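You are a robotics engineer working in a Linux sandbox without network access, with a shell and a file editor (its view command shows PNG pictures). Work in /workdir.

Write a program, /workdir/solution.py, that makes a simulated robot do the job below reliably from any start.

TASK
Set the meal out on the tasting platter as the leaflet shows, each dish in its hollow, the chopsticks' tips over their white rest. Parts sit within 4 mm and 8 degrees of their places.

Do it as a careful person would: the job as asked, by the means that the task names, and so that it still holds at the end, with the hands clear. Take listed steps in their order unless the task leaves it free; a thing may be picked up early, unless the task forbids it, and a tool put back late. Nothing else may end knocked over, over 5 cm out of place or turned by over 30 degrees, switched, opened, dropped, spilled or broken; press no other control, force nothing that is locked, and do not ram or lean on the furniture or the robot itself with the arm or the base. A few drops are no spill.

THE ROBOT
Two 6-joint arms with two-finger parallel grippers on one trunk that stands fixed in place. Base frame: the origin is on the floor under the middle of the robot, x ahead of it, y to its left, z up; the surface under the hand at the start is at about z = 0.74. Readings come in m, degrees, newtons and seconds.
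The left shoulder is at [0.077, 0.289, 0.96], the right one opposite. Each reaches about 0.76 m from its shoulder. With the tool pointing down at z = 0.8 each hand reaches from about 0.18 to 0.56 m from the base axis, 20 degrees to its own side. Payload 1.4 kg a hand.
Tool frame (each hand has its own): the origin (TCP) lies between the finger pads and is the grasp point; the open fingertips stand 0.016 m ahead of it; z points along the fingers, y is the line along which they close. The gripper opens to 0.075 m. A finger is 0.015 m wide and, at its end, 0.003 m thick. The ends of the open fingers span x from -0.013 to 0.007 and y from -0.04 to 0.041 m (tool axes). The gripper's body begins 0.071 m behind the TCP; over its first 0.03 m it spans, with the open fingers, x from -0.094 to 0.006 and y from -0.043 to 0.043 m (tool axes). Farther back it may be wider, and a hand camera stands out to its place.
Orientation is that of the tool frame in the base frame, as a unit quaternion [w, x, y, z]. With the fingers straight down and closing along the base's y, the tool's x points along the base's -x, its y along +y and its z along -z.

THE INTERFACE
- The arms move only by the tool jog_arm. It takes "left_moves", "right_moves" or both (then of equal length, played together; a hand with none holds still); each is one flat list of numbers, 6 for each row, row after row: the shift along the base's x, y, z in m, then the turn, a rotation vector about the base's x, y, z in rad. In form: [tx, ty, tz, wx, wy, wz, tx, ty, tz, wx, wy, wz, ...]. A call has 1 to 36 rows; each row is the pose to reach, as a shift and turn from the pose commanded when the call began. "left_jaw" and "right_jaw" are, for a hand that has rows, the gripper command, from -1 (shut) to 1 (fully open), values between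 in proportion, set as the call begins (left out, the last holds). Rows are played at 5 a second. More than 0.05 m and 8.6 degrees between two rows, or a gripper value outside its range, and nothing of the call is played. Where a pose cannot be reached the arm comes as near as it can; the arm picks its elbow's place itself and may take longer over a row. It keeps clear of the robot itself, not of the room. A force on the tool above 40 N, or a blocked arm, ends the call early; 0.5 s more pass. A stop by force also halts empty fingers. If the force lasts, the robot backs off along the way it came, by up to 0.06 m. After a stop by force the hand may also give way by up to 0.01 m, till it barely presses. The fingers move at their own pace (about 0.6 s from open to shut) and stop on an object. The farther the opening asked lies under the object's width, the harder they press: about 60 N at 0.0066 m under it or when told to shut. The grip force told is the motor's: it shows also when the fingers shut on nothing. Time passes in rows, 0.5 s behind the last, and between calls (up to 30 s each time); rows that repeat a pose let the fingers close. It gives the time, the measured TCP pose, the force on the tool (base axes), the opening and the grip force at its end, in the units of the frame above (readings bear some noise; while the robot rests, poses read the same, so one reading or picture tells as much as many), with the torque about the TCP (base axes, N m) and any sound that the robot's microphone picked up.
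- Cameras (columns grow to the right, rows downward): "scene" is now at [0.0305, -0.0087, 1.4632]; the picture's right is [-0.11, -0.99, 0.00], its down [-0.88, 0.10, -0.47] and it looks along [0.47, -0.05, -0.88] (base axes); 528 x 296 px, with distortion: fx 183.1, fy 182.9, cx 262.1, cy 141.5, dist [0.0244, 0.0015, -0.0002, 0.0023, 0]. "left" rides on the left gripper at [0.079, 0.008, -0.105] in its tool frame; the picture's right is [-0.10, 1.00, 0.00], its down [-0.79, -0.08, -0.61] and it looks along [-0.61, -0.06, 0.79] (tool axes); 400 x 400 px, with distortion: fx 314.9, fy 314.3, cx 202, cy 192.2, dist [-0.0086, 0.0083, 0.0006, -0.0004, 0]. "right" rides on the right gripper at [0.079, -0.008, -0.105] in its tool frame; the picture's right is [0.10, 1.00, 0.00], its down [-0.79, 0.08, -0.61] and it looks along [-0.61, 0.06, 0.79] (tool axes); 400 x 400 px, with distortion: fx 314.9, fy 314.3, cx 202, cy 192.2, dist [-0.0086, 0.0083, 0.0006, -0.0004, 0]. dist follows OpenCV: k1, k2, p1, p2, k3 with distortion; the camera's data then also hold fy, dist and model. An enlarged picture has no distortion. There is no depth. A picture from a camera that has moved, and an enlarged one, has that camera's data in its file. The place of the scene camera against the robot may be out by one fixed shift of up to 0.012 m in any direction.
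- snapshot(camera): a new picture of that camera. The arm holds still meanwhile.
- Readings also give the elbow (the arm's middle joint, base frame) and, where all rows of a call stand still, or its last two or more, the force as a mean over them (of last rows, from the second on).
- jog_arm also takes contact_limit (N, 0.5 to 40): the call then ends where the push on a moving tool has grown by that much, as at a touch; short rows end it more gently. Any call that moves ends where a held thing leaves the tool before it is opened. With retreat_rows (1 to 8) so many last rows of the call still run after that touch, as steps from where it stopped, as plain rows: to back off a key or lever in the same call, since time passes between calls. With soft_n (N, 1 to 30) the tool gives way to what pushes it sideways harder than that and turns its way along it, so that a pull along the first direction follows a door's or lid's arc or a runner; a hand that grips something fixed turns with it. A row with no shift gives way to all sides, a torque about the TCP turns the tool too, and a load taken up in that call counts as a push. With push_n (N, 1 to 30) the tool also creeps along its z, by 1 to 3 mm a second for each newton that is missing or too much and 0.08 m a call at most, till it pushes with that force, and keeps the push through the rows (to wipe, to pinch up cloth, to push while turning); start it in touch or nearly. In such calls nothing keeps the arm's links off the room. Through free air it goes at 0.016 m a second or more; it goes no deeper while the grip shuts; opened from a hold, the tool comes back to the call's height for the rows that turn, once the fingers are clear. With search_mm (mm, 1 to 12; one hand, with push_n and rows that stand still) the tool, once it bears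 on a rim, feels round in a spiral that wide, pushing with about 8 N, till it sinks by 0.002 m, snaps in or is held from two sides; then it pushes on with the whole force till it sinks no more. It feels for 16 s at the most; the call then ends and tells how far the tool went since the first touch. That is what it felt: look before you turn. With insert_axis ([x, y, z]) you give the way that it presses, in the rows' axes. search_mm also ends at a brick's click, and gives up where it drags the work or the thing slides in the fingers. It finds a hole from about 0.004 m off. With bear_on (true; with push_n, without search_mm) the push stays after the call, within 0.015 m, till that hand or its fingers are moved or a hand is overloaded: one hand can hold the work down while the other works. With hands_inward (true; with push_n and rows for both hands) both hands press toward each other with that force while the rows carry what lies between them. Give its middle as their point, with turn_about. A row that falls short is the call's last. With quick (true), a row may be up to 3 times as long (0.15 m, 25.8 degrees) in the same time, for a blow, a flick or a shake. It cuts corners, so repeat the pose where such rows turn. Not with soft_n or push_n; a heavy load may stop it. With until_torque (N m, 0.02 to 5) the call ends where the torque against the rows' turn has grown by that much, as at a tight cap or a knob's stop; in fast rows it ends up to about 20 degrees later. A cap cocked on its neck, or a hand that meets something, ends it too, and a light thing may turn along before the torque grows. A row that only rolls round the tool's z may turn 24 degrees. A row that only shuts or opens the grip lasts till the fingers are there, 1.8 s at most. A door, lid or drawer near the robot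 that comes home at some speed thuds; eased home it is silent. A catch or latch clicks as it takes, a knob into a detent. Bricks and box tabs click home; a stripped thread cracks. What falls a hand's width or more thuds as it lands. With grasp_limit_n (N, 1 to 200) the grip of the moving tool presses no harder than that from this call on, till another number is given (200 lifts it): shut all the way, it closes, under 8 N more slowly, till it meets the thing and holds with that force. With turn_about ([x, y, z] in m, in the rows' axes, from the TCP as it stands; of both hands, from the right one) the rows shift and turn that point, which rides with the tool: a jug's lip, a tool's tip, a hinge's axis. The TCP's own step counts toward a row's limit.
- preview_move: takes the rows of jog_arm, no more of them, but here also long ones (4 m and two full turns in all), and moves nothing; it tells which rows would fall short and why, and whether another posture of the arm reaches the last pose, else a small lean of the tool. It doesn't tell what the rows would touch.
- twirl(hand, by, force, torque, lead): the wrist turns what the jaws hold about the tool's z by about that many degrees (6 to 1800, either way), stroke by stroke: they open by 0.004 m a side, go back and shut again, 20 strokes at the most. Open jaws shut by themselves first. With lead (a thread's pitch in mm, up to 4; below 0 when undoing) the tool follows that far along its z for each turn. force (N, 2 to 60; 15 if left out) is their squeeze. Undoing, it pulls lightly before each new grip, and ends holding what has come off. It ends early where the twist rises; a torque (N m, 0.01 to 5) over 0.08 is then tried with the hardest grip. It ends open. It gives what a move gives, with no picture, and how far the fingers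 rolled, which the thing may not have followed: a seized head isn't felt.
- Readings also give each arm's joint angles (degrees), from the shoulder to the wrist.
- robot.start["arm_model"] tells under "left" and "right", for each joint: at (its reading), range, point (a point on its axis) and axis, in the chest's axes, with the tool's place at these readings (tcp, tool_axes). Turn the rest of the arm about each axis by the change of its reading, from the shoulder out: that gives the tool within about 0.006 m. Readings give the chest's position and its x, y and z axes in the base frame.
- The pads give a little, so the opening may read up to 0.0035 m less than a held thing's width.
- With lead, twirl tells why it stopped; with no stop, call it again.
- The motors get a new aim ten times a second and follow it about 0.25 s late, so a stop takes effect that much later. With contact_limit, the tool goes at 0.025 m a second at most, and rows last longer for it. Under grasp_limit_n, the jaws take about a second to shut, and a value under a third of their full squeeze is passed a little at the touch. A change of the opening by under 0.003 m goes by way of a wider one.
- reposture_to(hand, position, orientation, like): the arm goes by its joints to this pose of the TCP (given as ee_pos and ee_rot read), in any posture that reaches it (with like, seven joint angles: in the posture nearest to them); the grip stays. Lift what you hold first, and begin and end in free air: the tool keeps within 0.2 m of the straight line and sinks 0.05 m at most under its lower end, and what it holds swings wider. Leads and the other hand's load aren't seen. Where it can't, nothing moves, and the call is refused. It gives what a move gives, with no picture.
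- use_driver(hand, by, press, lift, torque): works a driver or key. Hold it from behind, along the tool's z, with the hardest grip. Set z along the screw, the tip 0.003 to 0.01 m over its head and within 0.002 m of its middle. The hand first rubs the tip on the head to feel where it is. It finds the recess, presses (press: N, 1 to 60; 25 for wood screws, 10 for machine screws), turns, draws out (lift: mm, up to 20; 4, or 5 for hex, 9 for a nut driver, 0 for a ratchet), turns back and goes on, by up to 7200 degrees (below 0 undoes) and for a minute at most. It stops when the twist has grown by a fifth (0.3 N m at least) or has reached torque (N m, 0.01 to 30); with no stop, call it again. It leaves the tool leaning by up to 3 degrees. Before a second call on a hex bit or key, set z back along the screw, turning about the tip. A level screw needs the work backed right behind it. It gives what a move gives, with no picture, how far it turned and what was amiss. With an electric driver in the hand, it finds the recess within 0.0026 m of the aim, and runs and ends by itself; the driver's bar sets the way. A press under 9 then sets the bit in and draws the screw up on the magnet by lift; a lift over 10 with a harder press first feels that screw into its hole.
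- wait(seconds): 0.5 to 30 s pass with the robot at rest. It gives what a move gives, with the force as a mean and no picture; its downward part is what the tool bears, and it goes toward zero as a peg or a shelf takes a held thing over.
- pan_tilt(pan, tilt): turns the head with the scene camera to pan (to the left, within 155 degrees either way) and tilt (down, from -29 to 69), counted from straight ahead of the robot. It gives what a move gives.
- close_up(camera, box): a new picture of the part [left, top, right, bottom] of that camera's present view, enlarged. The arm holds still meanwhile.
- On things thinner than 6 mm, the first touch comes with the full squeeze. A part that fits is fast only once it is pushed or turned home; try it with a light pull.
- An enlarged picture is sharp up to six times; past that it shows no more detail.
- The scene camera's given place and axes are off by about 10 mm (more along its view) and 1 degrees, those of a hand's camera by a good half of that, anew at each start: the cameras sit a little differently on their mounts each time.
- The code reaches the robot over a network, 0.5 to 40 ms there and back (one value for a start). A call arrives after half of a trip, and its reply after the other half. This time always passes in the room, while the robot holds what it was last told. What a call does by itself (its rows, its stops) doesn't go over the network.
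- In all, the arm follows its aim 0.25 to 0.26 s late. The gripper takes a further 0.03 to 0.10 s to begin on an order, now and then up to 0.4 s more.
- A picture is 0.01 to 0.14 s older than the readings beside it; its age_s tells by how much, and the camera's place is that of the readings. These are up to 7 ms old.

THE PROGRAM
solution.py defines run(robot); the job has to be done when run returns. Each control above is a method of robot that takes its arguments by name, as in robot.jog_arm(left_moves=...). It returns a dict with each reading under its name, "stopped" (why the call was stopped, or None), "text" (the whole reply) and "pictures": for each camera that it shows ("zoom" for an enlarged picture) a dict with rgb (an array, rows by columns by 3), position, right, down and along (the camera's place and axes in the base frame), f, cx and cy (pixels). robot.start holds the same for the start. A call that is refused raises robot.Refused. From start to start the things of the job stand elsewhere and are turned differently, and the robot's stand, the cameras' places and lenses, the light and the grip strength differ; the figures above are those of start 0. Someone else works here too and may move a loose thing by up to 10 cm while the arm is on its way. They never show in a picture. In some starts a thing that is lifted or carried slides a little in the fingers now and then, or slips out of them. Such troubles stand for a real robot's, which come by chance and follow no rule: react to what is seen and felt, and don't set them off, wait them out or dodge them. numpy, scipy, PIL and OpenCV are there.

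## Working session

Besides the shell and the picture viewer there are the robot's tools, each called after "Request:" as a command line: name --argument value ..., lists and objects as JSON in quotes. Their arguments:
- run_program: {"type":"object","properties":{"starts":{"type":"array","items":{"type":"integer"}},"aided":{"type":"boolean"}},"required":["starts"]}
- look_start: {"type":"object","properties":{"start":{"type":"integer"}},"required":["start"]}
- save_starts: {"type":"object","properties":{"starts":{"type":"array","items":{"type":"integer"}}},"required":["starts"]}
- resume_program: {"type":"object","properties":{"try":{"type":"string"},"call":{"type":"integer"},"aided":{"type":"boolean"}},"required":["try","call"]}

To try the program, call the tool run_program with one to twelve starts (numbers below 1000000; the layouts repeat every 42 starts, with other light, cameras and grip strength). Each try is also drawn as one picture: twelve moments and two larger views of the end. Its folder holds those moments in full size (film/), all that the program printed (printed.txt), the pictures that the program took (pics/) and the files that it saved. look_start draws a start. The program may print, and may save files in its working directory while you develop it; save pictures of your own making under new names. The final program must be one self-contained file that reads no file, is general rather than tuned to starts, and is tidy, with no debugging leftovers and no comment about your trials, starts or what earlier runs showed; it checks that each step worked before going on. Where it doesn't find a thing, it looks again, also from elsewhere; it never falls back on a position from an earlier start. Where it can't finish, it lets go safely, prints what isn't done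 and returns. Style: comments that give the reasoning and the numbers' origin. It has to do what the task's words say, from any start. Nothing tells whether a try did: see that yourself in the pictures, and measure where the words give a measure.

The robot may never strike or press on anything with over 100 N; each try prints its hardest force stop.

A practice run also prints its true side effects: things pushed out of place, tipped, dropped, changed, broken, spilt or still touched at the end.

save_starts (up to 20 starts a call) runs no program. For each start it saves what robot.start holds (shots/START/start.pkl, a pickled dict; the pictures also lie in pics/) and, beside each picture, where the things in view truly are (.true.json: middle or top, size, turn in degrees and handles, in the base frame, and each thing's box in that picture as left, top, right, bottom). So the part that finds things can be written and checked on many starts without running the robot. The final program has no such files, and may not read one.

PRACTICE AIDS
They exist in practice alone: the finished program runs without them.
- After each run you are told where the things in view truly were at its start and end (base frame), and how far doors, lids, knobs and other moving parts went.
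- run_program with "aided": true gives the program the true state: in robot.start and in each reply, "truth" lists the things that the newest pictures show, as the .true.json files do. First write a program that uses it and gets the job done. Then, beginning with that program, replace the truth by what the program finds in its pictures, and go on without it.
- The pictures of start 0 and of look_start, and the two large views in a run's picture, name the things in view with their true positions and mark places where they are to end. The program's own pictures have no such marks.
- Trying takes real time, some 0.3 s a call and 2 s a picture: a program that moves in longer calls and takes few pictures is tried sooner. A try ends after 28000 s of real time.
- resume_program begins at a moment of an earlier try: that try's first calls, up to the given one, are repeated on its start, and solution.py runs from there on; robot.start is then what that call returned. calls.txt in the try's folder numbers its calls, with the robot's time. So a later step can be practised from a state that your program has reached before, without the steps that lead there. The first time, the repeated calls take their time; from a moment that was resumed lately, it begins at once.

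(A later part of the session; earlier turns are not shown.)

```bash
cd /workdir && cat src/10_geometry.py src/20_picture.py src/30_platter.py
```

```text
import cv2
import numpy as np
from scipy.spatial.transform import Rotation

MM = 1e-3
DEG = np.pi / 180
TABLE = 0.74                              # height of the table top
SIDE = {"left": 1.0, "right": -1.0}


class Trouble(Exception):
    """A step did not work out; the caller looks again and tries anew."""


# ---------------------------------------------------------------- poses
# A pose is a 4 x 4 matrix. Leading axes of an array hold many poses at once.

def shift(x=0.0, y=0.0, z=0.0):
    x, y, z = np.broadcast_arrays(x, y, z)
    T = np.tile(np.eye(4), x.shape + (1, 1))
    T[..., 0, 3], T[..., 1, 3], T[..., 2, 3] = x, y, z
    return T


def turn(axis, angle):
    i, j = {"x": (1, 2), "y": (2, 0), "z": (0, 1)}[axis]
    T = np.tile(np.eye(4), np.shape(angle) + (1, 1))
    T[..., i, i] = T[..., j, j] = np.cos(angle)
    T[..., j, i] = np.sin(angle)
    T[..., i, j] = -np.sin(angle)
    return T


def twist(v):
    """The pose with the shift v[:3] and the rotation vector v[3:]."""
    v = np.asarray(v, float)
    T = shift(v[..., 0], v[..., 1], v[..., 2])
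    T[..., :3, :3] = Rotation.from_rotvec(v[..., 3:]).as_matrix()
    return T


def untwist(T):
    return np.concatenate([T[..., :3, 3], Rotation.from_matrix(T[..., :3, :3]).as_rotvec()], -1)


def inv(T):
    return np.linalg.inv(T)


def apply(T, points):
    return points @ np.swapaxes(T[..., :3, :3], -1, -2) + T[..., None, :3, 3]


def unit(v):
    return v / (np.linalg.norm(v, axis=-1, keepdims=True) + 1e-12)


def wrap(angle, period=2 * np.pi):
    return (angle + period / 2) % period - period / 2


def yaw_of(T):
    return np.arctan2(T[..., 1, 0], T[..., 0, 0])


def tilt_of(T):
    return np.arccos(np.clip(T[..., 2, 2], -1, 1))


def upright(x, y, z, yaw=0.0):
    return shift(x, y, z) @ turn("z", yaw)


def pointing(yaw, pitch=0.0, lean=0.0):
    """Tool axes: fingers down, camera looking along yaw. Pitch tips the fingers ahead about the
    closing line, lean tips the closing line itself."""
    return turn("z", yaw) @ turn("x", lean) @ turn("y", np.pi - pitch)


def spread(*sigmas):
    return np.diag(np.square(sigmas))


# ---------------------------------------------------------------- the arms' geometry
# Link lengths as robot.start["arm_model"] gives them. The six angles are: swing about the
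# vertical, shoulder, elbow, wrist pitch, wrist yaw and roll.

UPPER_ARM, FOREARM, WRIST, HAND, TCP_OFFSET = 0.264, 0.2523, 0.074, 0.1665, 0.044
ELBOW_CRANK = 13.76 * DEG                 # the elbow's reading with the arm straight


def shoulder(side):
    return np.array([0.06, 0.3 * SIDE[side], 0.96])


def forward(side, q):
    q = np.moveaxis(q, -1, 0)
    return (shift(*shoulder(side)) @ turn("z", q[0]) @ shift(x=0.02)
            @ turn("y", q[1]) @ shift(z=UPPER_ARM)
            @ turn("y", q[2] - ELBOW_CRANK) @ shift(z=FOREARM)
            @ turn("y", q[3] + ELBOW_CRANK) @ shift(z=WRIST)
            @ turn("x", q[4]) @ turn("z", q[5]) @ shift(TCP_OFFSET, 0, HAND))


def inverse(side, T):
    """Joint angles for a tool pose; out of reach, the elbow comes out straight."""
    w = T[..., :3, 3] - HAND * T[..., :3, 2] - TCP_OFFSET * T[..., :3, 0] - shoulder(side)
    swing = np.arctan2(w[..., 1], w[..., 0])
    M = turn("z", -swing) @ T
    slope = np.arctan2(M[..., 0, 2], M[..., 2, 2]) % (2 * np.pi)
    M = turn("y", -slope) @ M
    wag = np.arctan2(-M[..., 1, 2], M[..., 2, 2])
    roll = yaw_of(turn("x", -wag) @ M)
    out = np.hypot(w[..., 0], w[..., 1]) - 0.02 - WRIST * np.sin(slope)
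    up = w[..., 2] - WRIST * np.cos(slope)
    bend = np.arccos(np.clip((out ** 2 + up ** 2 - UPPER_ARM ** 2 - FOREARM ** 2)
                             / (2 * UPPER_ARM * FOREARM), -1, 1))
    lift = np.arctan2(out, up) - np.arctan2(FOREARM * np.sin(bend), UPPER_ARM + FOREARM * np.cos(bend))
    elbow = bend + ELBOW_CRANK
    return np.stack([swing, lift, elbow, slope - lift - elbow, wag, roll], -1)


# The joints' ranges, less about a degree and a half for the command's lead. The elbow keeps 12
# degrees from straight, where friction alone would read as a large force on the tool.
JOINT_LOW = np.array([-120, -60, 26, -86, -86, -116]) * DEG
JOINT_HIGH = np.array([120, 116, 165, 86, 86, 116]) * DEG


def joint_margin(q):
    return np.minimum(q - JOINT_LOW, JOINT_HIGH - q).min(-1)


def camera_mount(side):
    """The hand camera's axes (right, down, along) and place in the tool frame, as the task says."""
    s = SIDE[side]
    T = shift(0.079, 0.008 * s, -0.105)
    axes = [[-0.0975 * s, 0.9952, 0.0], [-0.7877, -0.0766 * s, -0.6113], [-0.6083, -0.0602 * s, 0.7914]]
    T[:3, :3] = Rotation.from_matrix(np.transpose(axes)).as_matrix()
    return T


def arc(side, start, end, n=30):
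    """Tool poses on a way round the shoulder. Distance, bearing, height, yaw, lean and pitch all
    change evenly, so the way stays in reach and what the hand holds stays level."""
    ends = []
    for T in (start, end):
        x, y, z = T[:3, 3] - shoulder(side)
        bearing = np.arctan2(y, x)
        yaw, lean, pitch = Rotation.from_matrix((T @ turn("y", np.pi))[:3, :3]).as_euler("ZXY")
        ends.append((bearing, np.hypot(x, y), z, wrap(yaw - bearing), -pitch, lean))
    bearing, distance, z, yaw, pitch, lean = np.linspace(*ends, n).T
    return shift(*shoulder(side)) @ turn("z", bearing) @ shift(distance, 0, z) @ pointing(yaw, pitch, lean)


def bearing_of(side, point):
    return np.arctan2(*(point[..., :2] - shoulder(side)[:2]).T[::-1])


def viewing(side, point, distance, axes):
    """The tool pose with these axes from which the hand camera looks at a point."""
    return shift(*point) @ axes @ shift(*-(camera_mount(side) @ (0, 0, distance, 1))[:3])


# ---------------------------------------------------------------- pictures

class Picture:
    """A picture with the true pose of its camera (as far as known) and with its colour cast removed."""

    def __init__(self, data, pose, gains):
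        self.pose = pose
        self.focal = np.array([data["f"], data.get("fy", data["f"])])
        self.centre = np.array([data["cx"], data["cy"]])
        self.distortion = np.array(data.get("dist", np.zeros(5)), float)
        self.raw = data["rgb"].astype(np.float32)
        self.size = np.array(self.raw.shape[1::-1])
        self.hidden = np.zeros(self.raw.shape[:2], np.uint8)
        self.balance(gains)

    def balance(self, gains):
        """Channels: log brightness, warmth (red over blue) and greenness. The last two are the
        same in light and shade; the 20 added to the sum keeps them calm in the dark."""
        r, g, b = np.moveaxis(cv2.GaussianBlur(self.raw * np.float32(gains), (0, 0), 0.8), -1, 0)
        total = r + g + b + 20
        self.colour = np.dstack([np.log(total), (r - b) / total, (2 * g - r - b) / total])

    @property
    def eye(self):
        return self.pose[:3, 3]

    def depth(self, points):
        return (points - self.eye) @ self.pose[:3, 2]

    def project(self, points):
        d = (points - self.eye) @ self.pose[:3, :3]
        x, y = np.moveaxis(d[..., :2] / np.maximum(d[..., 2:], 0.005), -1, 0)
        k1, k2, p1, p2, k3 = self.distortion
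        r = np.minimum(x * x + y * y, 3.0)
        radial = 1 + r * (k1 + r * (k2 + r * k3))
        bent = np.stack([x * radial + 2 * p1 * x * y + p2 * (r + 2 * x * x),
                         y * radial + p1 * (r + 2 * y * y) + 2 * p2 * x * y], -1)
        return bent * self.focal + self.centre

    def on_plane(self, pixels, z):
        """Where the rays through these pixels meet the level plane at height z."""
        xy = ((np.asarray(pixels, float) - self.centre) / self.focal).reshape(-1, 1, 2)
        xy = cv2.undistortPoints(xy, np.eye(3), self.distortion)[:, 0]
        rays = np.c_[xy, np.ones(len(xy))] @ self.pose[:3, :3].T
        return self.eye + rays * ((z - self.eye[2]) / np.minimum(rays[:, 2:], -1e-3))

    def inside(self, pixels, border=0):
        return ((pixels >= border) & (pixels <= self.size - 1 - border)).all(-1)

    def outline(self, points):
        """Mask of the convex body with these corners."""
        mask = np.zeros_like(self.hidden)
        points = points[self.depth(points) > 0.01]
        if len(points) > 2:
            corners = np.clip(self.project(points), -4000, 4000)
            cv2.fillConvexPoly(mask, cv2.convexHull(np.round(corners).astype(np.int32)), 1)
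        return mask

    def hide(self, points, border=3):
        """Mark what lies behind a convex body as not to be measured."""
        self.hidden |= cv2.dilate(self.outline(points), np.ones((2 * border + 1,) * 2, np.uint8))


def sample(image, pixels, mode=cv2.INTER_LINEAR):
    pixels = pixels.astype(np.float32)
    return cv2.remap(image, pixels[..., 0], pixels[..., 1], mode, borderMode=cv2.BORDER_REPLICATE)


# ---------------------------------------------------------------- fitting a shape's edges
# A shape tells, for a given eye, points on its visible edges, each with the edge's direction, the
# way out of the shape and a kind. It also scores colour profiles that cross those edges.

STEP = 0.5                                # pixels between the samples of a profile
FLANK = 6                                 # samples that a score needs on each side


class Edges:
    """The edges of a shape at a pose as one picture shows them, and their scores across."""

    def __init__(self, shape, pose, picture, reach):
        self.picture = picture
        local, along, outward, kind = shape.edges(apply(inv(pose), picture.eye[None])[0])
        points = apply(pose, local)
        pixels = picture.project(points)
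        keep = picture.inside(pixels, 3) & (picture.depth(points) > 0.03)
        keep[keep] = picture.hidden[tuple(np.round(pixels[keep, ::-1]).astype(int).T)] == 0
        self.local, self.pixels, self.kind = local[keep], pixels[keep], kind[keep]
        along = picture.project(apply(pose, self.local + MM * along[keep])) - self.pixels
        outward = picture.project(apply(pose, self.local + MM * outward[keep])) - self.pixels
        normals = unit(along[:, ::-1] * [1, -1])
        self.normals = normals * np.where((normals * outward).sum(1) < 0, -1, 1)[:, None]
        n = int(np.ceil(reach / STEP))
        self.offsets = np.arange(-n, n + 1) * STEP
        self.scores = np.zeros((len(self.local), 2 * n + 1))
        if keep.any():
            across = np.arange(-n - FLANK, n + FLANK + 1) * STEP
            line = self.pixels[:, None] + self.normals[:, None] * across[:, None]
            # Averaging along the edge calms grain and speckles.
            aside = self.normals[:, None, ::-1] * [1, -1]
            profiles = np.mean([sample(picture.colour, line + k * aside) for k in (-1.2, 0, 1.2)], 0)
            blocked = (sample(picture.hidden, line, cv2.INTER_NEAREST) > 0) | ~picture.inside(line)
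            self.scores = shape.score(profiles, self.kind) * ~blocked[:, FLANK:-FLANK]
        self.jacobian = np.stack(
            [((picture.project(apply(pose @ twist(1e-5 * e), self.local)) - self.pixels) * self.normals).sum(1)
             for e in np.eye(6)], 1) / 1e-5

    def peaks(self, expected, width):
        """For each point the offset of the best edge near the expected one, and its score."""
        near = np.exp(-0.5 * ((self.offsets - expected[:, None]) / width) ** 2)
        s = self.scores
        is_peak = np.zeros(s.shape, bool)
        is_peak[:, 1:-1] = (s[:, 1:-1] >= s[:, :-2]) & (s[:, 1:-1] > s[:, 2:])
        rated = np.where(is_peak, np.sqrt(np.clip(s, 0, 9)) * near, 0)
        rows = np.arange(len(s))
        j = np.clip(rated.argmax(1), 1, s.shape[1] - 2)
        a, b, c = s[rows, j - 1], s[rows, j], s[rows, j + 1]
        fine = np.clip(0.5 * (a - c) / np.minimum(a - 2 * b + c, -1e-9), -0.5, 0.5)
        return self.offsets[j] + fine * STEP, np.where(is_peak[rows, j], b, 0)


def beside(profiles, k):
    """The profiles' values k samples outward of each place that is scored."""
    return profiles[:, FLANK + k:profiles.shape[1] - FLANK + k]


class Fit:
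    """A shape's pose from the pictures' edges and a prior. The covariances are those of a twist in
    the shape's own frame."""

    PIXEL_NOISE = 1.2                     # well over the scatter, since neighbours err together

    def __init__(self, shape, pictures, pose, covariance, start=None, reaches=(6, 4, 3, 3)):
        prior, self.pose = np.linalg.inv(covariance), pose if start is None else start
        for reach in reaches:
            self.edges = [Edges(shape, self.pose, picture, reach) for picture in pictures]
            J = np.concatenate([e.jacobian for e in self.edges])
            drift = untwist(inv(pose) @ self.pose)
            step = np.zeros(6)
            for width in (reach, reach / 2, reach / 3):
                found, score = np.concatenate([e.peaks(e.jacobian @ step, width) for e in self.edges], 1)
                for _ in range(3):
                    miss = found - J @ step
                    weight = np.clip(score - 0.5, 0, 1) / (1 + (1.5 * miss / width) ** 2) ** 2
                    self.information = (J.T * weight) @ J / self.PIXEL_NOISE ** 2
                    pull = (J.T * weight) @ found / self.PIXEL_NOISE ** 2
                    step = np.linalg.solve(self.information + prior, pull - prior @ drift)
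            self.pose = self.pose @ twist(step)
        self.covariance = np.linalg.inv(self.information + prior)
        self.kind = np.concatenate([e.kind for e in self.edges])
        self.hits = (np.abs(found - J @ step) < 1.2) & (score > 1)
        self.share = self.hits.mean() if len(self.hits) else 0.0


def search(shape, picture, pose, covariance, tries=3000, seed=0):
    """The pose within the prior's spread whose edges collect the highest score: random trial
    poses, drawn ever closer round the best ones while the scores are blurred less and less."""
    rng = np.random.default_rng(seed)
    root = np.linalg.cholesky(covariance)
    edges = Edges(shape, pose, picture, 1)
    if len(edges.local) < 8:
        return pose
    sway = np.percentile(np.linalg.norm(edges.jacobian @ root, axis=1), 80)
    edges = Edges(shape, pose, picture, float(np.clip(3.5 * sway, 4, 60)))
    J, rows = edges.jacobian @ root, np.arange(len(edges.local))
    best, scale = np.zeros((1, 6)), 1.3
    while True:
        blur = max(0.2 * sway * scale, 1.0)
        evidence = cv2.dilate(np.float32(np.clip(edges.scores, 0, 2)), np.ones((1, 2 * int(blur) + 1)))
        evidence = cv2.GaussianBlur(evidence, (2 * int(3 * blur / STEP) + 1, 1), blur / STEP)
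        trial = np.r_[best, best[rng.integers(len(best), size=tries)] + scale * rng.normal(size=(tries, 6))]
        columns = np.clip(np.round((trial @ J.T - edges.offsets[0]) / STEP), 0, evidence.shape[1] - 1)
        merit = evidence[rows, columns.astype(int)].mean(1) - 0.006 * (trial ** 2).sum(1)
        best = trial[np.argsort(-merit)[:30]]
        if sway * scale < 1.5:
            return pose @ twist(root @ best[0])
        scale *= 0.5


# ---------------------------------------------------------------- the platter
# Its frame lies on the table under its middle, x to the right and y to the back as the leaflet's
# view from above has it. The measures were taken from close-ups.

PLATTER_HALF = np.array([0.185, 0.125])
PLATTER_TOP, HOLLOW_FLOOR = 0.020, 0.016
BACK_ROW, SUSHI_ROW, REST_ROW = 0.066, -0.0217, -0.0855
SUSHI_X = (np.arange(6) - 2.5) * 0.0538
# Hollows: middle, then the radius or the half sides.
HOLLOWS = {"lasagne": (-0.1244, BACK_ROW, 0.029, 0.029), "pot": (-0.0477, BACK_ROW, 0.0222),
           "roll": (0.0361, BACK_ROW, 0.0455, 0.0207), "cookie": (0.1327, BACK_ROW, 0.030),
           "rest": (-0.0398, REST_ROW, 0.0089, 0.0267),
           **{f"sushi{i}": (x, SUSHI_ROW, 0.0202) for i, x in enumerate(SUSHI_X)}}
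WOODEN_REST_X, WOODEN_REST_TOP = 0.070, 0.041
WOOD = np.array([1.28, 1.04, 0.68])       # its colour where the table is plain grey: warmth 0.19


def box_corners(half_x, half_y, low, high):
    return np.array([(x, y, z) for x in (-half_x, half_x) for y in (-half_y, half_y) for z in (low, high)])


def ring(n):
    a = np.arange(n) * 2 * np.pi / n
    return np.c_[np.cos(a), np.sin(a), np.zeros(n)]


def contour(halves, spacing):
    """Points round a circle (one measure) or a rectangle (two), with their outward normals."""
    if len(halves) == 1:
        normals = ring(int(2 * np.pi * halves[0] / spacing))
        return halves[0] * normals, normals
    points, normals = [], []
    for axis in (0, 1):
        n = max(int(2 * halves[1 - axis] / spacing), 3)
        run = np.outer(np.linspace(-1, 1, n) * (halves[1 - axis] - 2 * MM), np.eye(3)[1 - axis])
        for normal in (np.eye(3)[axis], -np.eye(3)[axis]):
            points.append(run + halves[axis] * normal)
            normals.append(np.tile(normal, (n, 1)))
    return np.concatenate(points), np.concatenate(normals)


class Platter:
    """Its outline, where wood ends, and the dark line round each hollow."""

    OUTLINE, HOLLOW = 0, 1

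    def __init__(self, hollows):
        parts = [contour(PLATTER_HALF, 6 * MM)] + [contour(h[2:], 4 * MM) for h in hollows]
        middles = [(0, 0, 0)] + [(*h[:2], 0) for h in hollows]
        self.points = np.concatenate([p + middle for (p, _), middle in zip(parts, middles)])
        self.normals = np.concatenate([n for _, n in parts])
        self.kind = (np.arange(len(self.points)) >= len(parts[0][0])).astype(int)

    def edges(self, eye):
        # Where the eye sees a wall, the line is at the wall's foot; else it is at the rim.
        toward = ((eye - self.points) * self.normals).sum(1) > 0
        hollow = self.kind == self.HOLLOW
        points = self.points + self.normals * (0.3 * MM * (hollow & toward))[:, None]
        points[:, 2] = np.where(toward == hollow, PLATTER_TOP - 0.5 * MM, hollow * (HOLLOW_FLOOR + 0.5 * MM))
        return points, np.cross([0, 0, 1], self.normals), self.normals, self.kind

    def score(self, profiles, kind):
        light, warmth = profiles[..., 0], profiles[..., 1]
        wood_within, wood_beyond = beside(warmth, -5) > 0.11, beside(warmth, 5) > 0.11
        valley = (beside(light, -3) + beside(light, 3) - 2 * beside(light, 0)) / 0.03
        ending = (beside(warmth, -2) - beside(warmth, 2)) / 0.045
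        return wood_within * np.where(kind[:, None] == self.HOLLOW, valley * wood_beyond, ending)


PLATTER, PLATTER_OUTLINE = Platter(HOLLOWS.values()), Platter([])
WOODEN_REST = box_corners(0.008, 0.026, PLATTER_TOP, WOODEN_REST_TOP) + (WOODEN_REST_X, REST_ROW, 0)
```

```bash
cd /workdir && cat src/40_calibration.py src/50_arm.py
```

```text
# ---------------------------------------------------------------- calibration

class Calibration:
    """One Kalman filter over all that the readings get wrong, fed by every view of the platter.

    It holds the platter's place, the scene camera's error and, for each arm: the error of
    its base, the joints' zero errors, their sag under the arm's weight, their play, a small rest
    that wanders with the posture, and the error of the camera's mount."""

    WANDER = np.array([0.06, 0.08, 0.1, 0.12, 0.1, 0.1]) * DEG
    # What one view cannot be trusted beyond, however many edges it has.
    VIEW_FLOOR = spread(0.25 * MM, 0.25 * MM, 0.5 * MM, 0.1 * DEG, 0.1 * DEG, 0.06 * DEG)

    def __init__(self):
        blocks = {"platter": (np.zeros(3), [0.05, 0.05, 10 * DEG]),
                  "scene": (np.zeros(6), [0.014] * 3 + [1.2 * DEG] * 3)}
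        for side in SIDE:
            blocks[side, "base"] = ([3 * MM, 0, -6 * MM, 0, -1.1 * DEG, 0], [9 * MM, 3 * MM, 3 * MM] + [0.4 * DEG] * 3)
            blocks[side, "zero"] = (np.array([0, 0.6, -0.7, 0, 0, 0]) * DEG,
                                    np.array([0.3, 0.7, 0.7, 2.5, 1.2, 2.5]) * DEG)
            blocks[side, "sag"] = (np.array([0.3, 0.55, 0.75, 0.85]) * DEG, np.array([0.12, 0.3, 0.2, 0.2]) * DEG)
            blocks[side, "play"] = (np.array([0.19, 0.06, 0.04, 0.05, 0.11, 0.06]) * DEG, np.full(6, 0.04 * DEG))
            blocks[side, "wander"] = (np.zeros(6), self.WANDER)
            blocks[side, "mount"] = (np.zeros(6), [0.006] * 3 + [0.5 * DEG] * 3)
        self.x = np.concatenate([mean for mean, _ in blocks.values()])
        self.P = spread(*np.concatenate([sigma for _, sigma in blocks.values()]))
        ends = np.cumsum([len(mean) for mean, _ in blocks.values()])
        self.at = {name: slice(end - len(blocks[name][0]), end) for name, end in zip(blocks, ends)}

    def part(self, name, x=None):
        return (self.x if x is None else x)[..., self.at[name]]

    def platter(self, x=None):
        px, py, yaw = np.moveaxis(self.part("platter", x), -1, 0)
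        return upright(px, py, TABLE, yaw)

    def joint_error(self, side, q, slack, x=None):
        slope = q[..., 1:4].sum(-1)
        # How far upper arm, forearm and hand stand out from the joints that carry them.
        upper, fore = np.sin(q[..., 1]), np.sin(q[..., 1] + q[..., 2] - ELBOW_CRANK)
        hand = np.sin(slope) * np.cos(q[..., 4])
        load = np.stack([upper + 0.6 * fore + 0.18 * hand, fore + 0.3 * hand, hand,
                         np.cos(slope) * np.sin(q[..., 4])], -1)
        error = (self.part((side, "zero"), x) + self.part((side, "wander"), x)
                 - self.part((side, "play"), x) * slack + 0 * q)
        error[..., 1:5] += self.part((side, "sag"), x) * load
        return error

    def base(self, side, x=None):
        return shift(*shoulder(side)) @ twist(self.part((side, "base"), x)) @ shift(*-shoulder(side))

    def tool(self, side, q, slack, x=None):
        return self.base(side, x) @ forward(side, q + self.joint_error(side, q, slack, x))

    def mount(self, side, x=None):
        return camera_mount(side) @ twist(self.part((side, "mount"), x))

    def joints(self, side, pose, slack=0.0):
        """The readings at which the tool truly has this pose."""
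        true = inverse(side, inv(self.base(side)) @ pose)
        return true - self.joint_error(side, true - self.joint_error(side, true, slack), slack)

    def jacobian(self, model, x):
        """How the twist of a pose (or a plain vector) that model(x) gives changes with the state."""
        now, near = model(x), model(x + 1e-6 * np.eye(len(x)))
        return (untwist(inv(now) @ near) if now.ndim == 2 else near - now).T / 1e-6

    def doubt(self, model):
        H = self.jacobian(model, self.x)
        return H @ self.P @ H.T + self.VIEW_FLOOR

    def learn_pose(self, model, pose, covariance):
        """Take in a pose that was fitted with doubt(model) as its prior."""
        x = self.x
        for _ in range(3):
            H = self.jacobian(model, x)
            S = H @ self.P @ H.T + self.VIEW_FLOOR
            gain = self.P @ H.T @ np.linalg.inv(S)
            x = self.x + gain @ (untwist(inv(model(x)) @ pose) + H @ (x - self.x))
        values, vectors = np.linalg.eigh(S - covariance)
        root = gain @ vectors * np.sqrt(np.maximum(values, 0))
        self.x, self.P = x, self.P - root @ root.T

    def learn_values(self, model, values, noise):
        """Take in measured values, unless they lie over five sigma from what is expected."""
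        x = self.x
        for _ in range(3):
            H = self.jacobian(model, x)
            weight = np.linalg.inv(H @ self.P @ H.T + noise ** 2 * np.eye(len(values)))
            surprise = values - model(x) + H @ (x - self.x)
            gain = self.P @ H.T @ weight
            x = self.x + gain @ surprise
        if surprise @ weight @ surprise > 25:
            return False
        self.x, self.P = x, self.P - gain @ H @ self.P
        self.P = (self.P + self.P.T) / 2
        return True

    def forget(self, name, keep, sigmas):
        at = self.at[name]
        self.P[at] *= keep
        self.P[:, at] *= keep
        self.P[at, at] += (1 - keep ** 2) * spread(*sigmas)

    def moved(self, side, travel):
        """After some 15 degrees of joint travel, the wandering part is a new one."""
        keep = np.exp(-travel / (15 * DEG))
        self.x[self.at[side, "wander"]] *= keep
        self.forget((side, "wander"), keep, self.WANDER)

    def put_platter(self, pose, sigma):
        self.x[self.at["platter"]] = pose[0, 3], pose[1, 3], yaw_of(pose)
        self.forget("platter", 0.0, [sigma, sigma, sigma / 0.2])


# ---------------------------------------------------------------- moving an arm

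FULL_OPENING = 0.075
FINGERTIP = 0.016                         # ahead of the TCP
# A finger in slices from its tip back: z, its x from and to, and its thickness (from the hand
# camera's pictures).
FINGER = np.array([(16, -6, 5.5, 2.5), (0, -21, 7, 5), (-12, -32, 7, 8), (-52, -64, 8, 25), (-70, -76, 8, 25)]) * MM


def finger_slices(sign, opening, slices):
    return np.array([(x, sign * (opening / 2 + y), z) for z, x0, x1, thick in slices
                     for x in (x0, x1) for y in (0, thick)])


class Arm:
    # Friction holds a joint until the command leads it by this much (from the readings' lag).
    BAND = np.array([0.26, 0.83, 0.5, 0.36, 0.3, 0.33]) * DEG
    PLAY_WIDTH = np.array([0.2, 0.1, 0.1, 0.1, 0.12, 0.1]) * DEG

    def __init__(self, robot, side, calibration):
        self.robot, self.side, self.cal = robot, side, calibration
        self.read(robot.start)
        self.aim = forward(side, self.q)  # the pose last commanded, from which rows count
        self.band = self.BAND.copy()
        self.droop = np.zeros(6)          # the lead at the middle of the band
        self.slack = np.zeros(6)          # where each joint is within its play, -1 to 1

    def read(self, reply):
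        w, x, y, z = reply[self.side + "_ee_rot"]
        pose = shift(*reply[self.side + "_ee_pos"])
        pose[:3, :3] = Rotation.from_quat([x, y, z, w]).as_matrix()
        self.q = inverse(self.side, pose)
        self.opening = reply[self.side + "_opening"]
        self.reply = reply

    @property
    def pose(self):
        return self.cal.tool(self.side, self.q, self.slack)

    def send(self, aims, **options):
        rows = np.c_[aims[:, :3, 3] - self.aim[:3, 3],
                     Rotation.from_matrix(aims[:, :3, :3] @ self.aim[:3, :3].T).as_rotvec()]
        reply = self.robot.jog_arm(**{self.side + "_moves": rows.ravel().tolist()}, **options)
        self.read(reply)
        self.aim = forward(self.side, self.q) if reply["stopped"] else aims[-1]
        return reply["stopped"]

    def follow(self, path, learn=True, **options):
        """Play a path of joint angles, one a row. Each joint is led by its friction band, so that
        all start together and end on the path; a joint with next to no way to go is left alone."""
        trail = np.array([self.q, *path])
        steps = np.diff(trail, axis=0)
        busy = np.ptp(trail, axis=0) > 0.1 * DEG
        heading, headings = np.sign(steps.sum(0)) * busy, []
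        for step in steps:
            heading = np.where(busy & (np.abs(step) > 0.02 * DEG), np.sign(step), heading)
            headings.append(heading)
        aims = forward(self.side, path + self.droop + self.band * headings)
        aims = np.concatenate([aims, aims[-1:]])
        stopped = None
        for part in np.array_split(aims, int(np.ceil(len(aims) / 36))):
            stopped = stopped or self.send(part, **options)
        miss = path[-1] - self.q
        for step in steps:
            self.slack = np.clip(self.slack + (step - miss / len(steps)) / self.PLAY_WIDTH, -1, 1)
        self.cal.moved(self.side, np.linalg.norm(self.q - trail[0]))
        if stopped:
            raise Trouble(f"the {self.side} arm was stopped: {stopped}")
        if learn:
            miss = np.clip(miss, -0.6 * DEG, 0.6 * DEG) * (np.abs(steps[-4:].sum(0)) > 0.3 * DEG)
            self.droop += 0.35 * miss
            self.band += 0.06 * miss * heading

    def run(self, way, speed, **options):
        """Go along a finely spaced way of joint angles at up to speed (m/s), easing in and out."""
        poses = forward(self.side, way)
        steps = untwist(inv(poses[:-1]) @ poses[1:])
        # In rows: five a second, and turns of at most 6 degrees, which leaves room for the lead.
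        length = np.maximum(np.linalg.norm(steps[:, :3], axis=1) * 5 / speed,
                            np.linalg.norm(steps[:, 3:], axis=1) / min(6 * DEG, 40 * DEG * speed))
        length = np.r_[0, np.cumsum(length + 1e-9)]
        n = int(np.ceil(length[-1])) + (2 if length[-1] > 1.5 else 0)
        pace = np.minimum(np.minimum(np.arange(1, n + 1), np.arange(n, 0, -1)), 2.5)
        marks = np.cumsum(pace) / pace.sum() * length[-1]
        self.follow(np.stack([np.interp(marks, length, joint) for joint in way.T], 1), **options)

    def joints(self, poses):
        return np.clip(self.cal.joints(self.side, poses, self.slack), JOINT_LOW - DEG, JOINT_HIGH + DEG)

    def trace(self, poses, speed, **options):
        """Take the tool through these true poses, of which the first is the present one."""
        way = self.joints(poses)
        slack = np.clip(self.slack + (way[-1] - way[-4]) * 3 / self.PLAY_WIDTH, -1, 1)
        play = self.cal.part((self.side, "play")) * (slack - self.slack)
        s = np.linspace(0, 1, len(way))[:, None]
        self.run(way + (1 - s) * (self.q - way[0]) + s * play, speed, **options)

    def line(self, pose, speed=0.08, **options):
        start, s = self.pose, np.linspace(0, 1, 20)[:, None]
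        self.trace(start @ twist(s * untwist(inv(start) @ pose)), speed, **options)

    def miss(self, pose):
        return self.pose[:3, 3] - pose[:3, 3]

    def swing(self, pose, speed=0.18, **options):
        self.trace(arc(self.side, self.pose, pose), speed, **options)

    def jaw(self, opening, rows=4, **options):
        """Work the fingers. The joints are eased to the middle of their bands, so none slips."""
        command = float(np.clip(2 * opening / FULL_OPENING - 1, -1, 1))
        aim = forward(self.side, self.q + self.droop)
        self.send(np.tile(aim, (rows, 1, 1)), **{self.side + "_jaw": command}, **options)

    def fingers(self):
        """The hand as its own camera sees it, as convex bodies in the tool frame."""
        bodies = [finger_slices(sign, self.opening, part) for sign in (-1, 1) for part in (FINGER[:3], FINGER[2:])]
        return bodies + [box_corners(0.05, 0.07, -0.075, -0.061) - (0.042, 0, 0)]
```

```bash
cd /workdir && cat src/60_eyes.py src/70_things.py
```

```text
# ---------------------------------------------------------------- looking

HEAD_PAN, HEAD_TILT = 0.0, 55.0           # the whole table is in view
# The point of a fingertip that is outermost in the hand camera's picture, from the inner face.
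TIP_APEX = np.array([5.4, 1.6, 16.0]) * MM


class Eyes:
    """Takes pictures, gives them their true poses, and feeds the calibration."""

    def __init__(self, robot, calibration, arms):
        self.robot, self.cal, self.arms = robot, calibration, arms
        self.gains = {name: np.ones(3) for name in ("scene", *SIDE)}
        self.head = None                  # the scene camera's pose and lens as they are read

    def camera(self, name, x=None):
        if name == "scene":
            return self.head.pose @ twist(self.cal.part("scene", x))
        arm = self.arms[name]
        return self.cal.tool(name, arm.q, arm.slack, x) @ self.cal.mount(name, x)

    def aim_head(self):
        self.robot.pan_tilt(pan=HEAD_PAN, tilt=HEAD_TILT)
        data = self.robot.snapshot(camera="scene")["pictures"]["scene"]
        pose = shift(*data["position"])
        pose[:3, :3] = Rotation.from_matrix(np.c_[data["right"], data["down"], data["along"]]).as_matrix()
        self.head = Picture(data, pose, np.ones(3))
        spots = np.array([(x, y, TABLE) for x in np.arange(0.3, 0.75, 0.02) for y in np.arange(-0.5, 0.5, 0.02)])
        self.white_balance("scene", self.head, spots, np.ones(3))

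    def white_balance(self, name, picture, spots, colour):
        """Most of these spots have that colour."""
        pixels = picture.project(spots)
        pixels = pixels[picture.inside(pixels)]
        pixels = pixels[sample(picture.hidden, pixels[None], cv2.INTER_NEAREST)[0] == 0]
        seen = sample(picture.raw, pixels[None])[0]
        gains = colour / np.median(seen / (seen.mean(1, keepdims=True) + 1), 0)
        self.gains[name] = gains / gains.mean()
        picture.balance(self.gains[name])

    def balance_on_wood(self, picture):
        spots = np.array([(x, y, PLATTER_TOP) for x in np.arange(-0.15, 0.16, 0.01) for y in np.arange(-0.1, 0.11, 0.01)])
        self.white_balance(picture.name, picture, apply(self.cal.platter(), spots), WOOD)

    def take(self, name, box=None):
        if box is None:
            data = self.robot.snapshot(camera=name)["pictures"][name]
        else:
            data = self.robot.close_up(camera=name, box=[int(v) for v in box])["pictures"]["zoom"]
        picture = Picture(data, self.camera(name), self.gains[name])
        picture.name = name
        if name != "scene":
            for body in self.arms[name].fingers():
                picture.hide(apply(self.arms[name].pose, body))
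        return picture

    def zoom(self, points):
        """A close-up from the scene camera that holds all these points."""
        self.head.pose, read = self.camera("scene"), self.head.pose
        pixels = self.head.project(points)
        self.head.pose = read
        low, high = np.floor(pixels.min(0)), np.ceil(pixels.max(0))
        return self.take("scene", [*np.clip(low, 0, self.head.size - 12), *np.clip(high, 12, self.head.size)])

    def fit_platter(self, picture, hunt=False):
        """Fit the platter in a picture, which then gets its pose from it."""
        def seen(x):
            return inv(self.camera(picture.name, x)) @ self.cal.platter(x)
        pose = picture.pose @ seen(self.cal.x)
        picture.hide(apply(pose, WOODEN_REST))
        doubt, starts = self.cal.doubt(seen), [pose]
        if hunt:
            rough = Fit(PLATTER_OUTLINE, [picture], pose, doubt, reaches=(40, 20, 10, 5))
            starts = [search(PLATTER, picture, pose, doubt), rough.pose,
                      search(PLATTER, picture, rough.pose, 4 * rough.covariance)]
        fit = max((Fit(PLATTER, [picture], pose, doubt, start=start) for start in starts), key=lambda f: f.share)
        fit.good = fit.hits[fit.kind == Platter.HOLLOW].sum() >= 12 and fit.share > 0.55
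        if fit.good:
            relative = inv(picture.pose) @ fit.pose
            self.cal.learn_pose(seen, relative, fit.covariance)
            picture.pose = self.cal.platter() @ inv(relative)
        return fit

    def find_platter(self):
        """The largest patch of wood in the overview; its hollows tell which way round it lies."""
        overview = self.take("scene")
        xs, ys = np.arange(0.15, 0.85, 0.004), np.arange(-0.5, 0.5, 0.004)
        grid = np.stack([*np.meshgrid(xs, ys, indexing="ij"), np.full((len(xs), len(ys)), TABLE + PLATTER_TOP)], -1)
        plan = sample(np.float32(np.clip((overview.colour[..., 1] - 0.06) / 0.12, 0, 1)), overview.project(grid))
        cells = np.stack(np.meshgrid(*[np.arange(-62, 63) * 0.004] * 2, indexing="ij"), -1)
        best, pose = -np.inf, None
        for yaw in np.arange(-180, 0, 3) * DEG:
            outside = (np.abs(cells @ turn("z", yaw)[:2, :2]) - PLATTER_HALF).max(-1)
            template = np.float32(np.where(outside < 0, 1.0, -1.0 * (outside < 0.02)))
            match = cv2.filter2D(plan, -1, template, borderType=cv2.BORDER_CONSTANT)
            i, j = np.unravel_index(match.argmax(), match.shape)
            if match[i, j] > best:
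                best, pose = match[i, j], upright(xs[i], ys[j], TABLE, yaw)
        picture = self.zoom(apply(pose, box_corners(0.21, 0.15, 0, PLATTER_TOP)))
        doubt = spread(15 * MM, 15 * MM, 15 * MM, 1.5 * DEG, 1.5 * DEG, 3 * DEG)
        pose = Fit(PLATTER_OUTLINE, [picture], pose, doubt, reaches=(25, 15, 8, 4)).pose
        fit = max((Fit(PLATTER, [picture], way, doubt) for way in (pose, pose @ turn("z", np.pi))),
                  key=lambda f: f.share)
        self.cal.put_platter(fit.pose, 0.03)
        return self.fit_platter(picture, hunt=True)

    def fit_fingertips(self, picture):
        """Seen against the platter, the two black fingertips fix the camera's place on the hand."""
        side = picture.name
        tips = np.array([TIP_APEX * (1, sign, 1) + (0, sign * self.arms[side].opening / 2, 0) for sign in (-1, 1)])

        def rays(x):
            d = apply(inv(self.cal.mount(side, x)), tips)
            return (d[..., :2] / d[..., 2:]).reshape(*d.shape[:-2], 4)

        red = cv2.GaussianBlur(picture.raw[..., 0], (0, 0), 0.6)
        found = []
        for u, v in np.round(rays(self.cal.x).reshape(2, 2) * picture.focal + picture.centre).astype(int):
            left, top = max(u - 50, 0), max(v - 50, 0)
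            patch = red[top:v + 70, left:u + 50]
            dark = patch < np.percentile(patch, (5, 65)) @ (0.62, 0.38)
            # The opening rubs out the hollows' dark lines; the tip's last pixels are grown back.
            core = cv2.morphologyEx(np.uint8(dark), cv2.MORPH_OPEN, cv2.getStructuringElement(cv2.MORPH_ELLIPSE, (5, 5)))
            _, labels, stats, _ = cv2.connectedComponentsWithStats(core)
            if len(stats) < 2:
                return False
            finger = cv2.dilate(np.uint8(labels == 1 + stats[1:, cv2.CC_STAT_AREA].argmax()), np.ones((3, 3)))
            rows, columns = np.nonzero(finger & dark)
            end = rows <= rows.min() + 2
            if rows.min() == 0 or np.ptp(columns[end]) > 9 or np.ptp(columns[rows <= rows.min() + 10]) > 22:
                return False
            found.append((left + columns[end].mean(), top + rows.min() - 0.8))
        self.found = np.array(found)
        found = ((np.array(found) - picture.centre) / picture.focal).ravel()
        return self.cal.learn_values(rays, found, 0.7 / picture.focal[0])
# ---------------------------------------------------------------- the things
# A thing's frame lies in the middle of its underside. A chopstick's x runs from tip to butt.

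class Kind:
    """Measures of a thing, and the ways to take it and to put it down."""

    def __init__(self, name, halves, height, turns, tip_height, closings=(0,), offsets=(0,), pitches=(),
                 leans=(0,), skews=(0,), tips=(0,)):
        self.name, self.halves, self.height = name, halves, height
        self.round = len(halves) == 1
        self.half_x, self.half_y = halves[0], halves[-1]
        rim = contour(halves, 8 * MM)[0]
        self.hull = np.r_[rim, rim + (0, 0, height)]
        # Holds: the tool's pose on the thing, with the fingertips tip_height over its underside.
        forms = np.array([(closing, offset, pitch, lean) for closing in closings for offset in offsets
                          for pitch in (0, 10, 20, 28, 35, 40, 44, 48, 51, *pitches) for lean in leans], float)
        yaw, offset, pitch, lean = (forms * (DEG, MM, DEG, DEG)).T
        self.rise = height - tip_height + 6 * MM          # takes the fingertips clear of its top
        level = (tip_height + 8 * MM * np.cos(pitch) + 7.5 * MM * np.abs(np.sin(pitch))
                 + self.half_y * np.abs(np.sin(lean)))
        self.holds = shift(offset, 0, level) @ pointing(yaw, pitch, lean) @ shift(*-PAD_MIDDLE)
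        self.hold_costs = (pitch / (42 * DEG)) ** 2 + (lean / (10 * DEG)) ** 2 + np.abs(offset - offset[0]) / 0.1
        # Where reach is short, a thing is taken askew, and the pads set it straight; or it is put
        # down tipped about its length, and settles. A chopstick does not mind how it is rolled.
        self.turns = turn("z", np.arange(turns) * 2 * np.pi / turns)
        slim = height < 0.01
        self.pick_ways = self.ways(tips if slim else (0,), skews, 25)
        self.put_ways = self.ways(tips, (0,), 25 if slim else 6)

    def ways(self, tips, skews, scale):
        """Turns of the thing that a hold may be applied to, with their costs."""
        tip, skew = np.array([(tip, skew) for tip in tips for skew in skews], float).T
        middle = shift(z=self.height / 2 if self.height < 0.01 else 0)
        odd = middle @ turn("z", skew * DEG) @ turn("x", tip * DEG) @ inv(middle)
        costs = (tip / scale) ** 2 + 2 * (skew / 15) ** 2
        return (self.turns[:, None] @ odd).reshape(-1, 4, 4), np.tile(costs, len(self.turns))

    def width(self, hold):
        """The thing's extent between the pads."""
        return np.ptp(self.hull @ hold[..., :3, 1, None], axis=-2)[..., 0]


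def either_way(*values):
    return (0, *values, *-np.array(values))


PAD_MIDDLE = np.array([-2, 0, 8]) * MM    # in the tool frame
SUSHI = {name: Kind(name + " sushi", (0.019,), 0.025, 24, 0.011) for name in ("nori", "cucumber", "sesame")}
LASAGNE = Kind("lasagne", (0.027, 0.027), 0.036, 4, 0.014, skews=either_way(12))
POT = Kind("sauce pot", (0.0275,), 0.033, 24, 0.014)
COOKIE = Kind("cookie", (0.0285,), 0.034, 24, 0.014)
ROLL = Kind("summer roll", (0.046, 0.021), 0.036, 2, 0.010, offsets=either_way(16), pitches=(-15, -30),
            leans=either_way(6, 11), skews=either_way(15, 30), tips=either_way(4, 8))
REST = Kind("white rest", (0.008, 0.026), 0.022, 2, 0.009, closings=(90, 0), pitches=(-15, -30), tips=either_way(4))
STICK = Kind("chopstick", (0.105, 0.003), 0.006, 1, -0.004, closings=(0, 180), offsets=(15, -5, 35),
             pitches=(-15, -30, -40), tips=either_way(10, 20, 30))
STICK_SEAT = 0.034                        # a chopstick's underside over the table, on the rests
STICK_GAP = 0.024                         # between the rests' two grooves

# The leaflet's steps 2 to 8: for each the kinds and their places on the platter.
SUSHI_ORDER = ("nori", "cucumber", "sesame", "sesame", "nori", "cucumber")


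def in_hollow(kind, name):
    return kind, shift(*HOLLOWS[name][:2], HOLLOW_FLOOR)


STEPS = [[in_hollow(LASAGNE, "lasagne"), in_hollow(POT, "pot")],
         [in_hollow(COOKIE, "cookie"), in_hollow(ROLL, "roll")],
         *[[in_hollow(kind, f"sushi{i}") for i, there in enumerate(SUSHI_ORDER) if there == name]
           for name, kind in SUSHI.items()],
         [in_hollow(REST, "rest")],
         [(STICK, shift(0, REST_ROW + side * STICK_GAP / 2, STICK_SEAT)) for side in (1, -1)]]


class Thing:
    def __init__(self, kind, pose):
        self.kind, self.pose = kind, pose
        self.place = None                 # its place on the platter, once it is there

    @property
    def hull(self):
        return apply(self.pose, self.kind.hull)

    @property
    def block(self):
        kind = self.kind
        return block(self.pose, kind.half_x, kind.half_y, self.hull[:, 2].max(), kind.half_x * kind.round)


def block(pose, half_x, half_y, top, corner=0.0):
    """An obstacle: an upright box with rounded corners that reaches from the table to top."""
    return np.array([pose[0, 3], pose[1, 3], yaw_of(pose), half_x, half_y, top, corner])


def clearance(points, blocks):
    """For each set of points the least distance to the table and the blocks, below 0 inside."""
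    least = points[..., 2].min(-1) - TABLE
    low, high = points.reshape(-1, 3).min(0) - 0.03, points.reshape(-1, 3).max(0) + 0.03
    for x, y, yaw, half_x, half_y, top, corner in blocks:
        reach = np.hypot(half_x, half_y)
        if top < low[2] or (low[:2] > (x + reach, y + reach)).any() or (high[:2] < (x - reach, y - reach)).any():
            continue
        d = np.abs((points[..., :2] - (x, y)) @ turn("z", yaw)[:2, :2]) - (half_x - corner, half_y - corner)
        aside = np.hypot(*np.moveaxis(np.maximum(d, 0), -1, 0)) + np.minimum(d.max(-1), 0) - corner
        above = points[..., 2] - top
        distance = np.where((aside > 0) & (above > 0), np.hypot(aside, above), np.maximum(aside, above))
        least = np.minimum(least, distance.min(-1))
    return least
```

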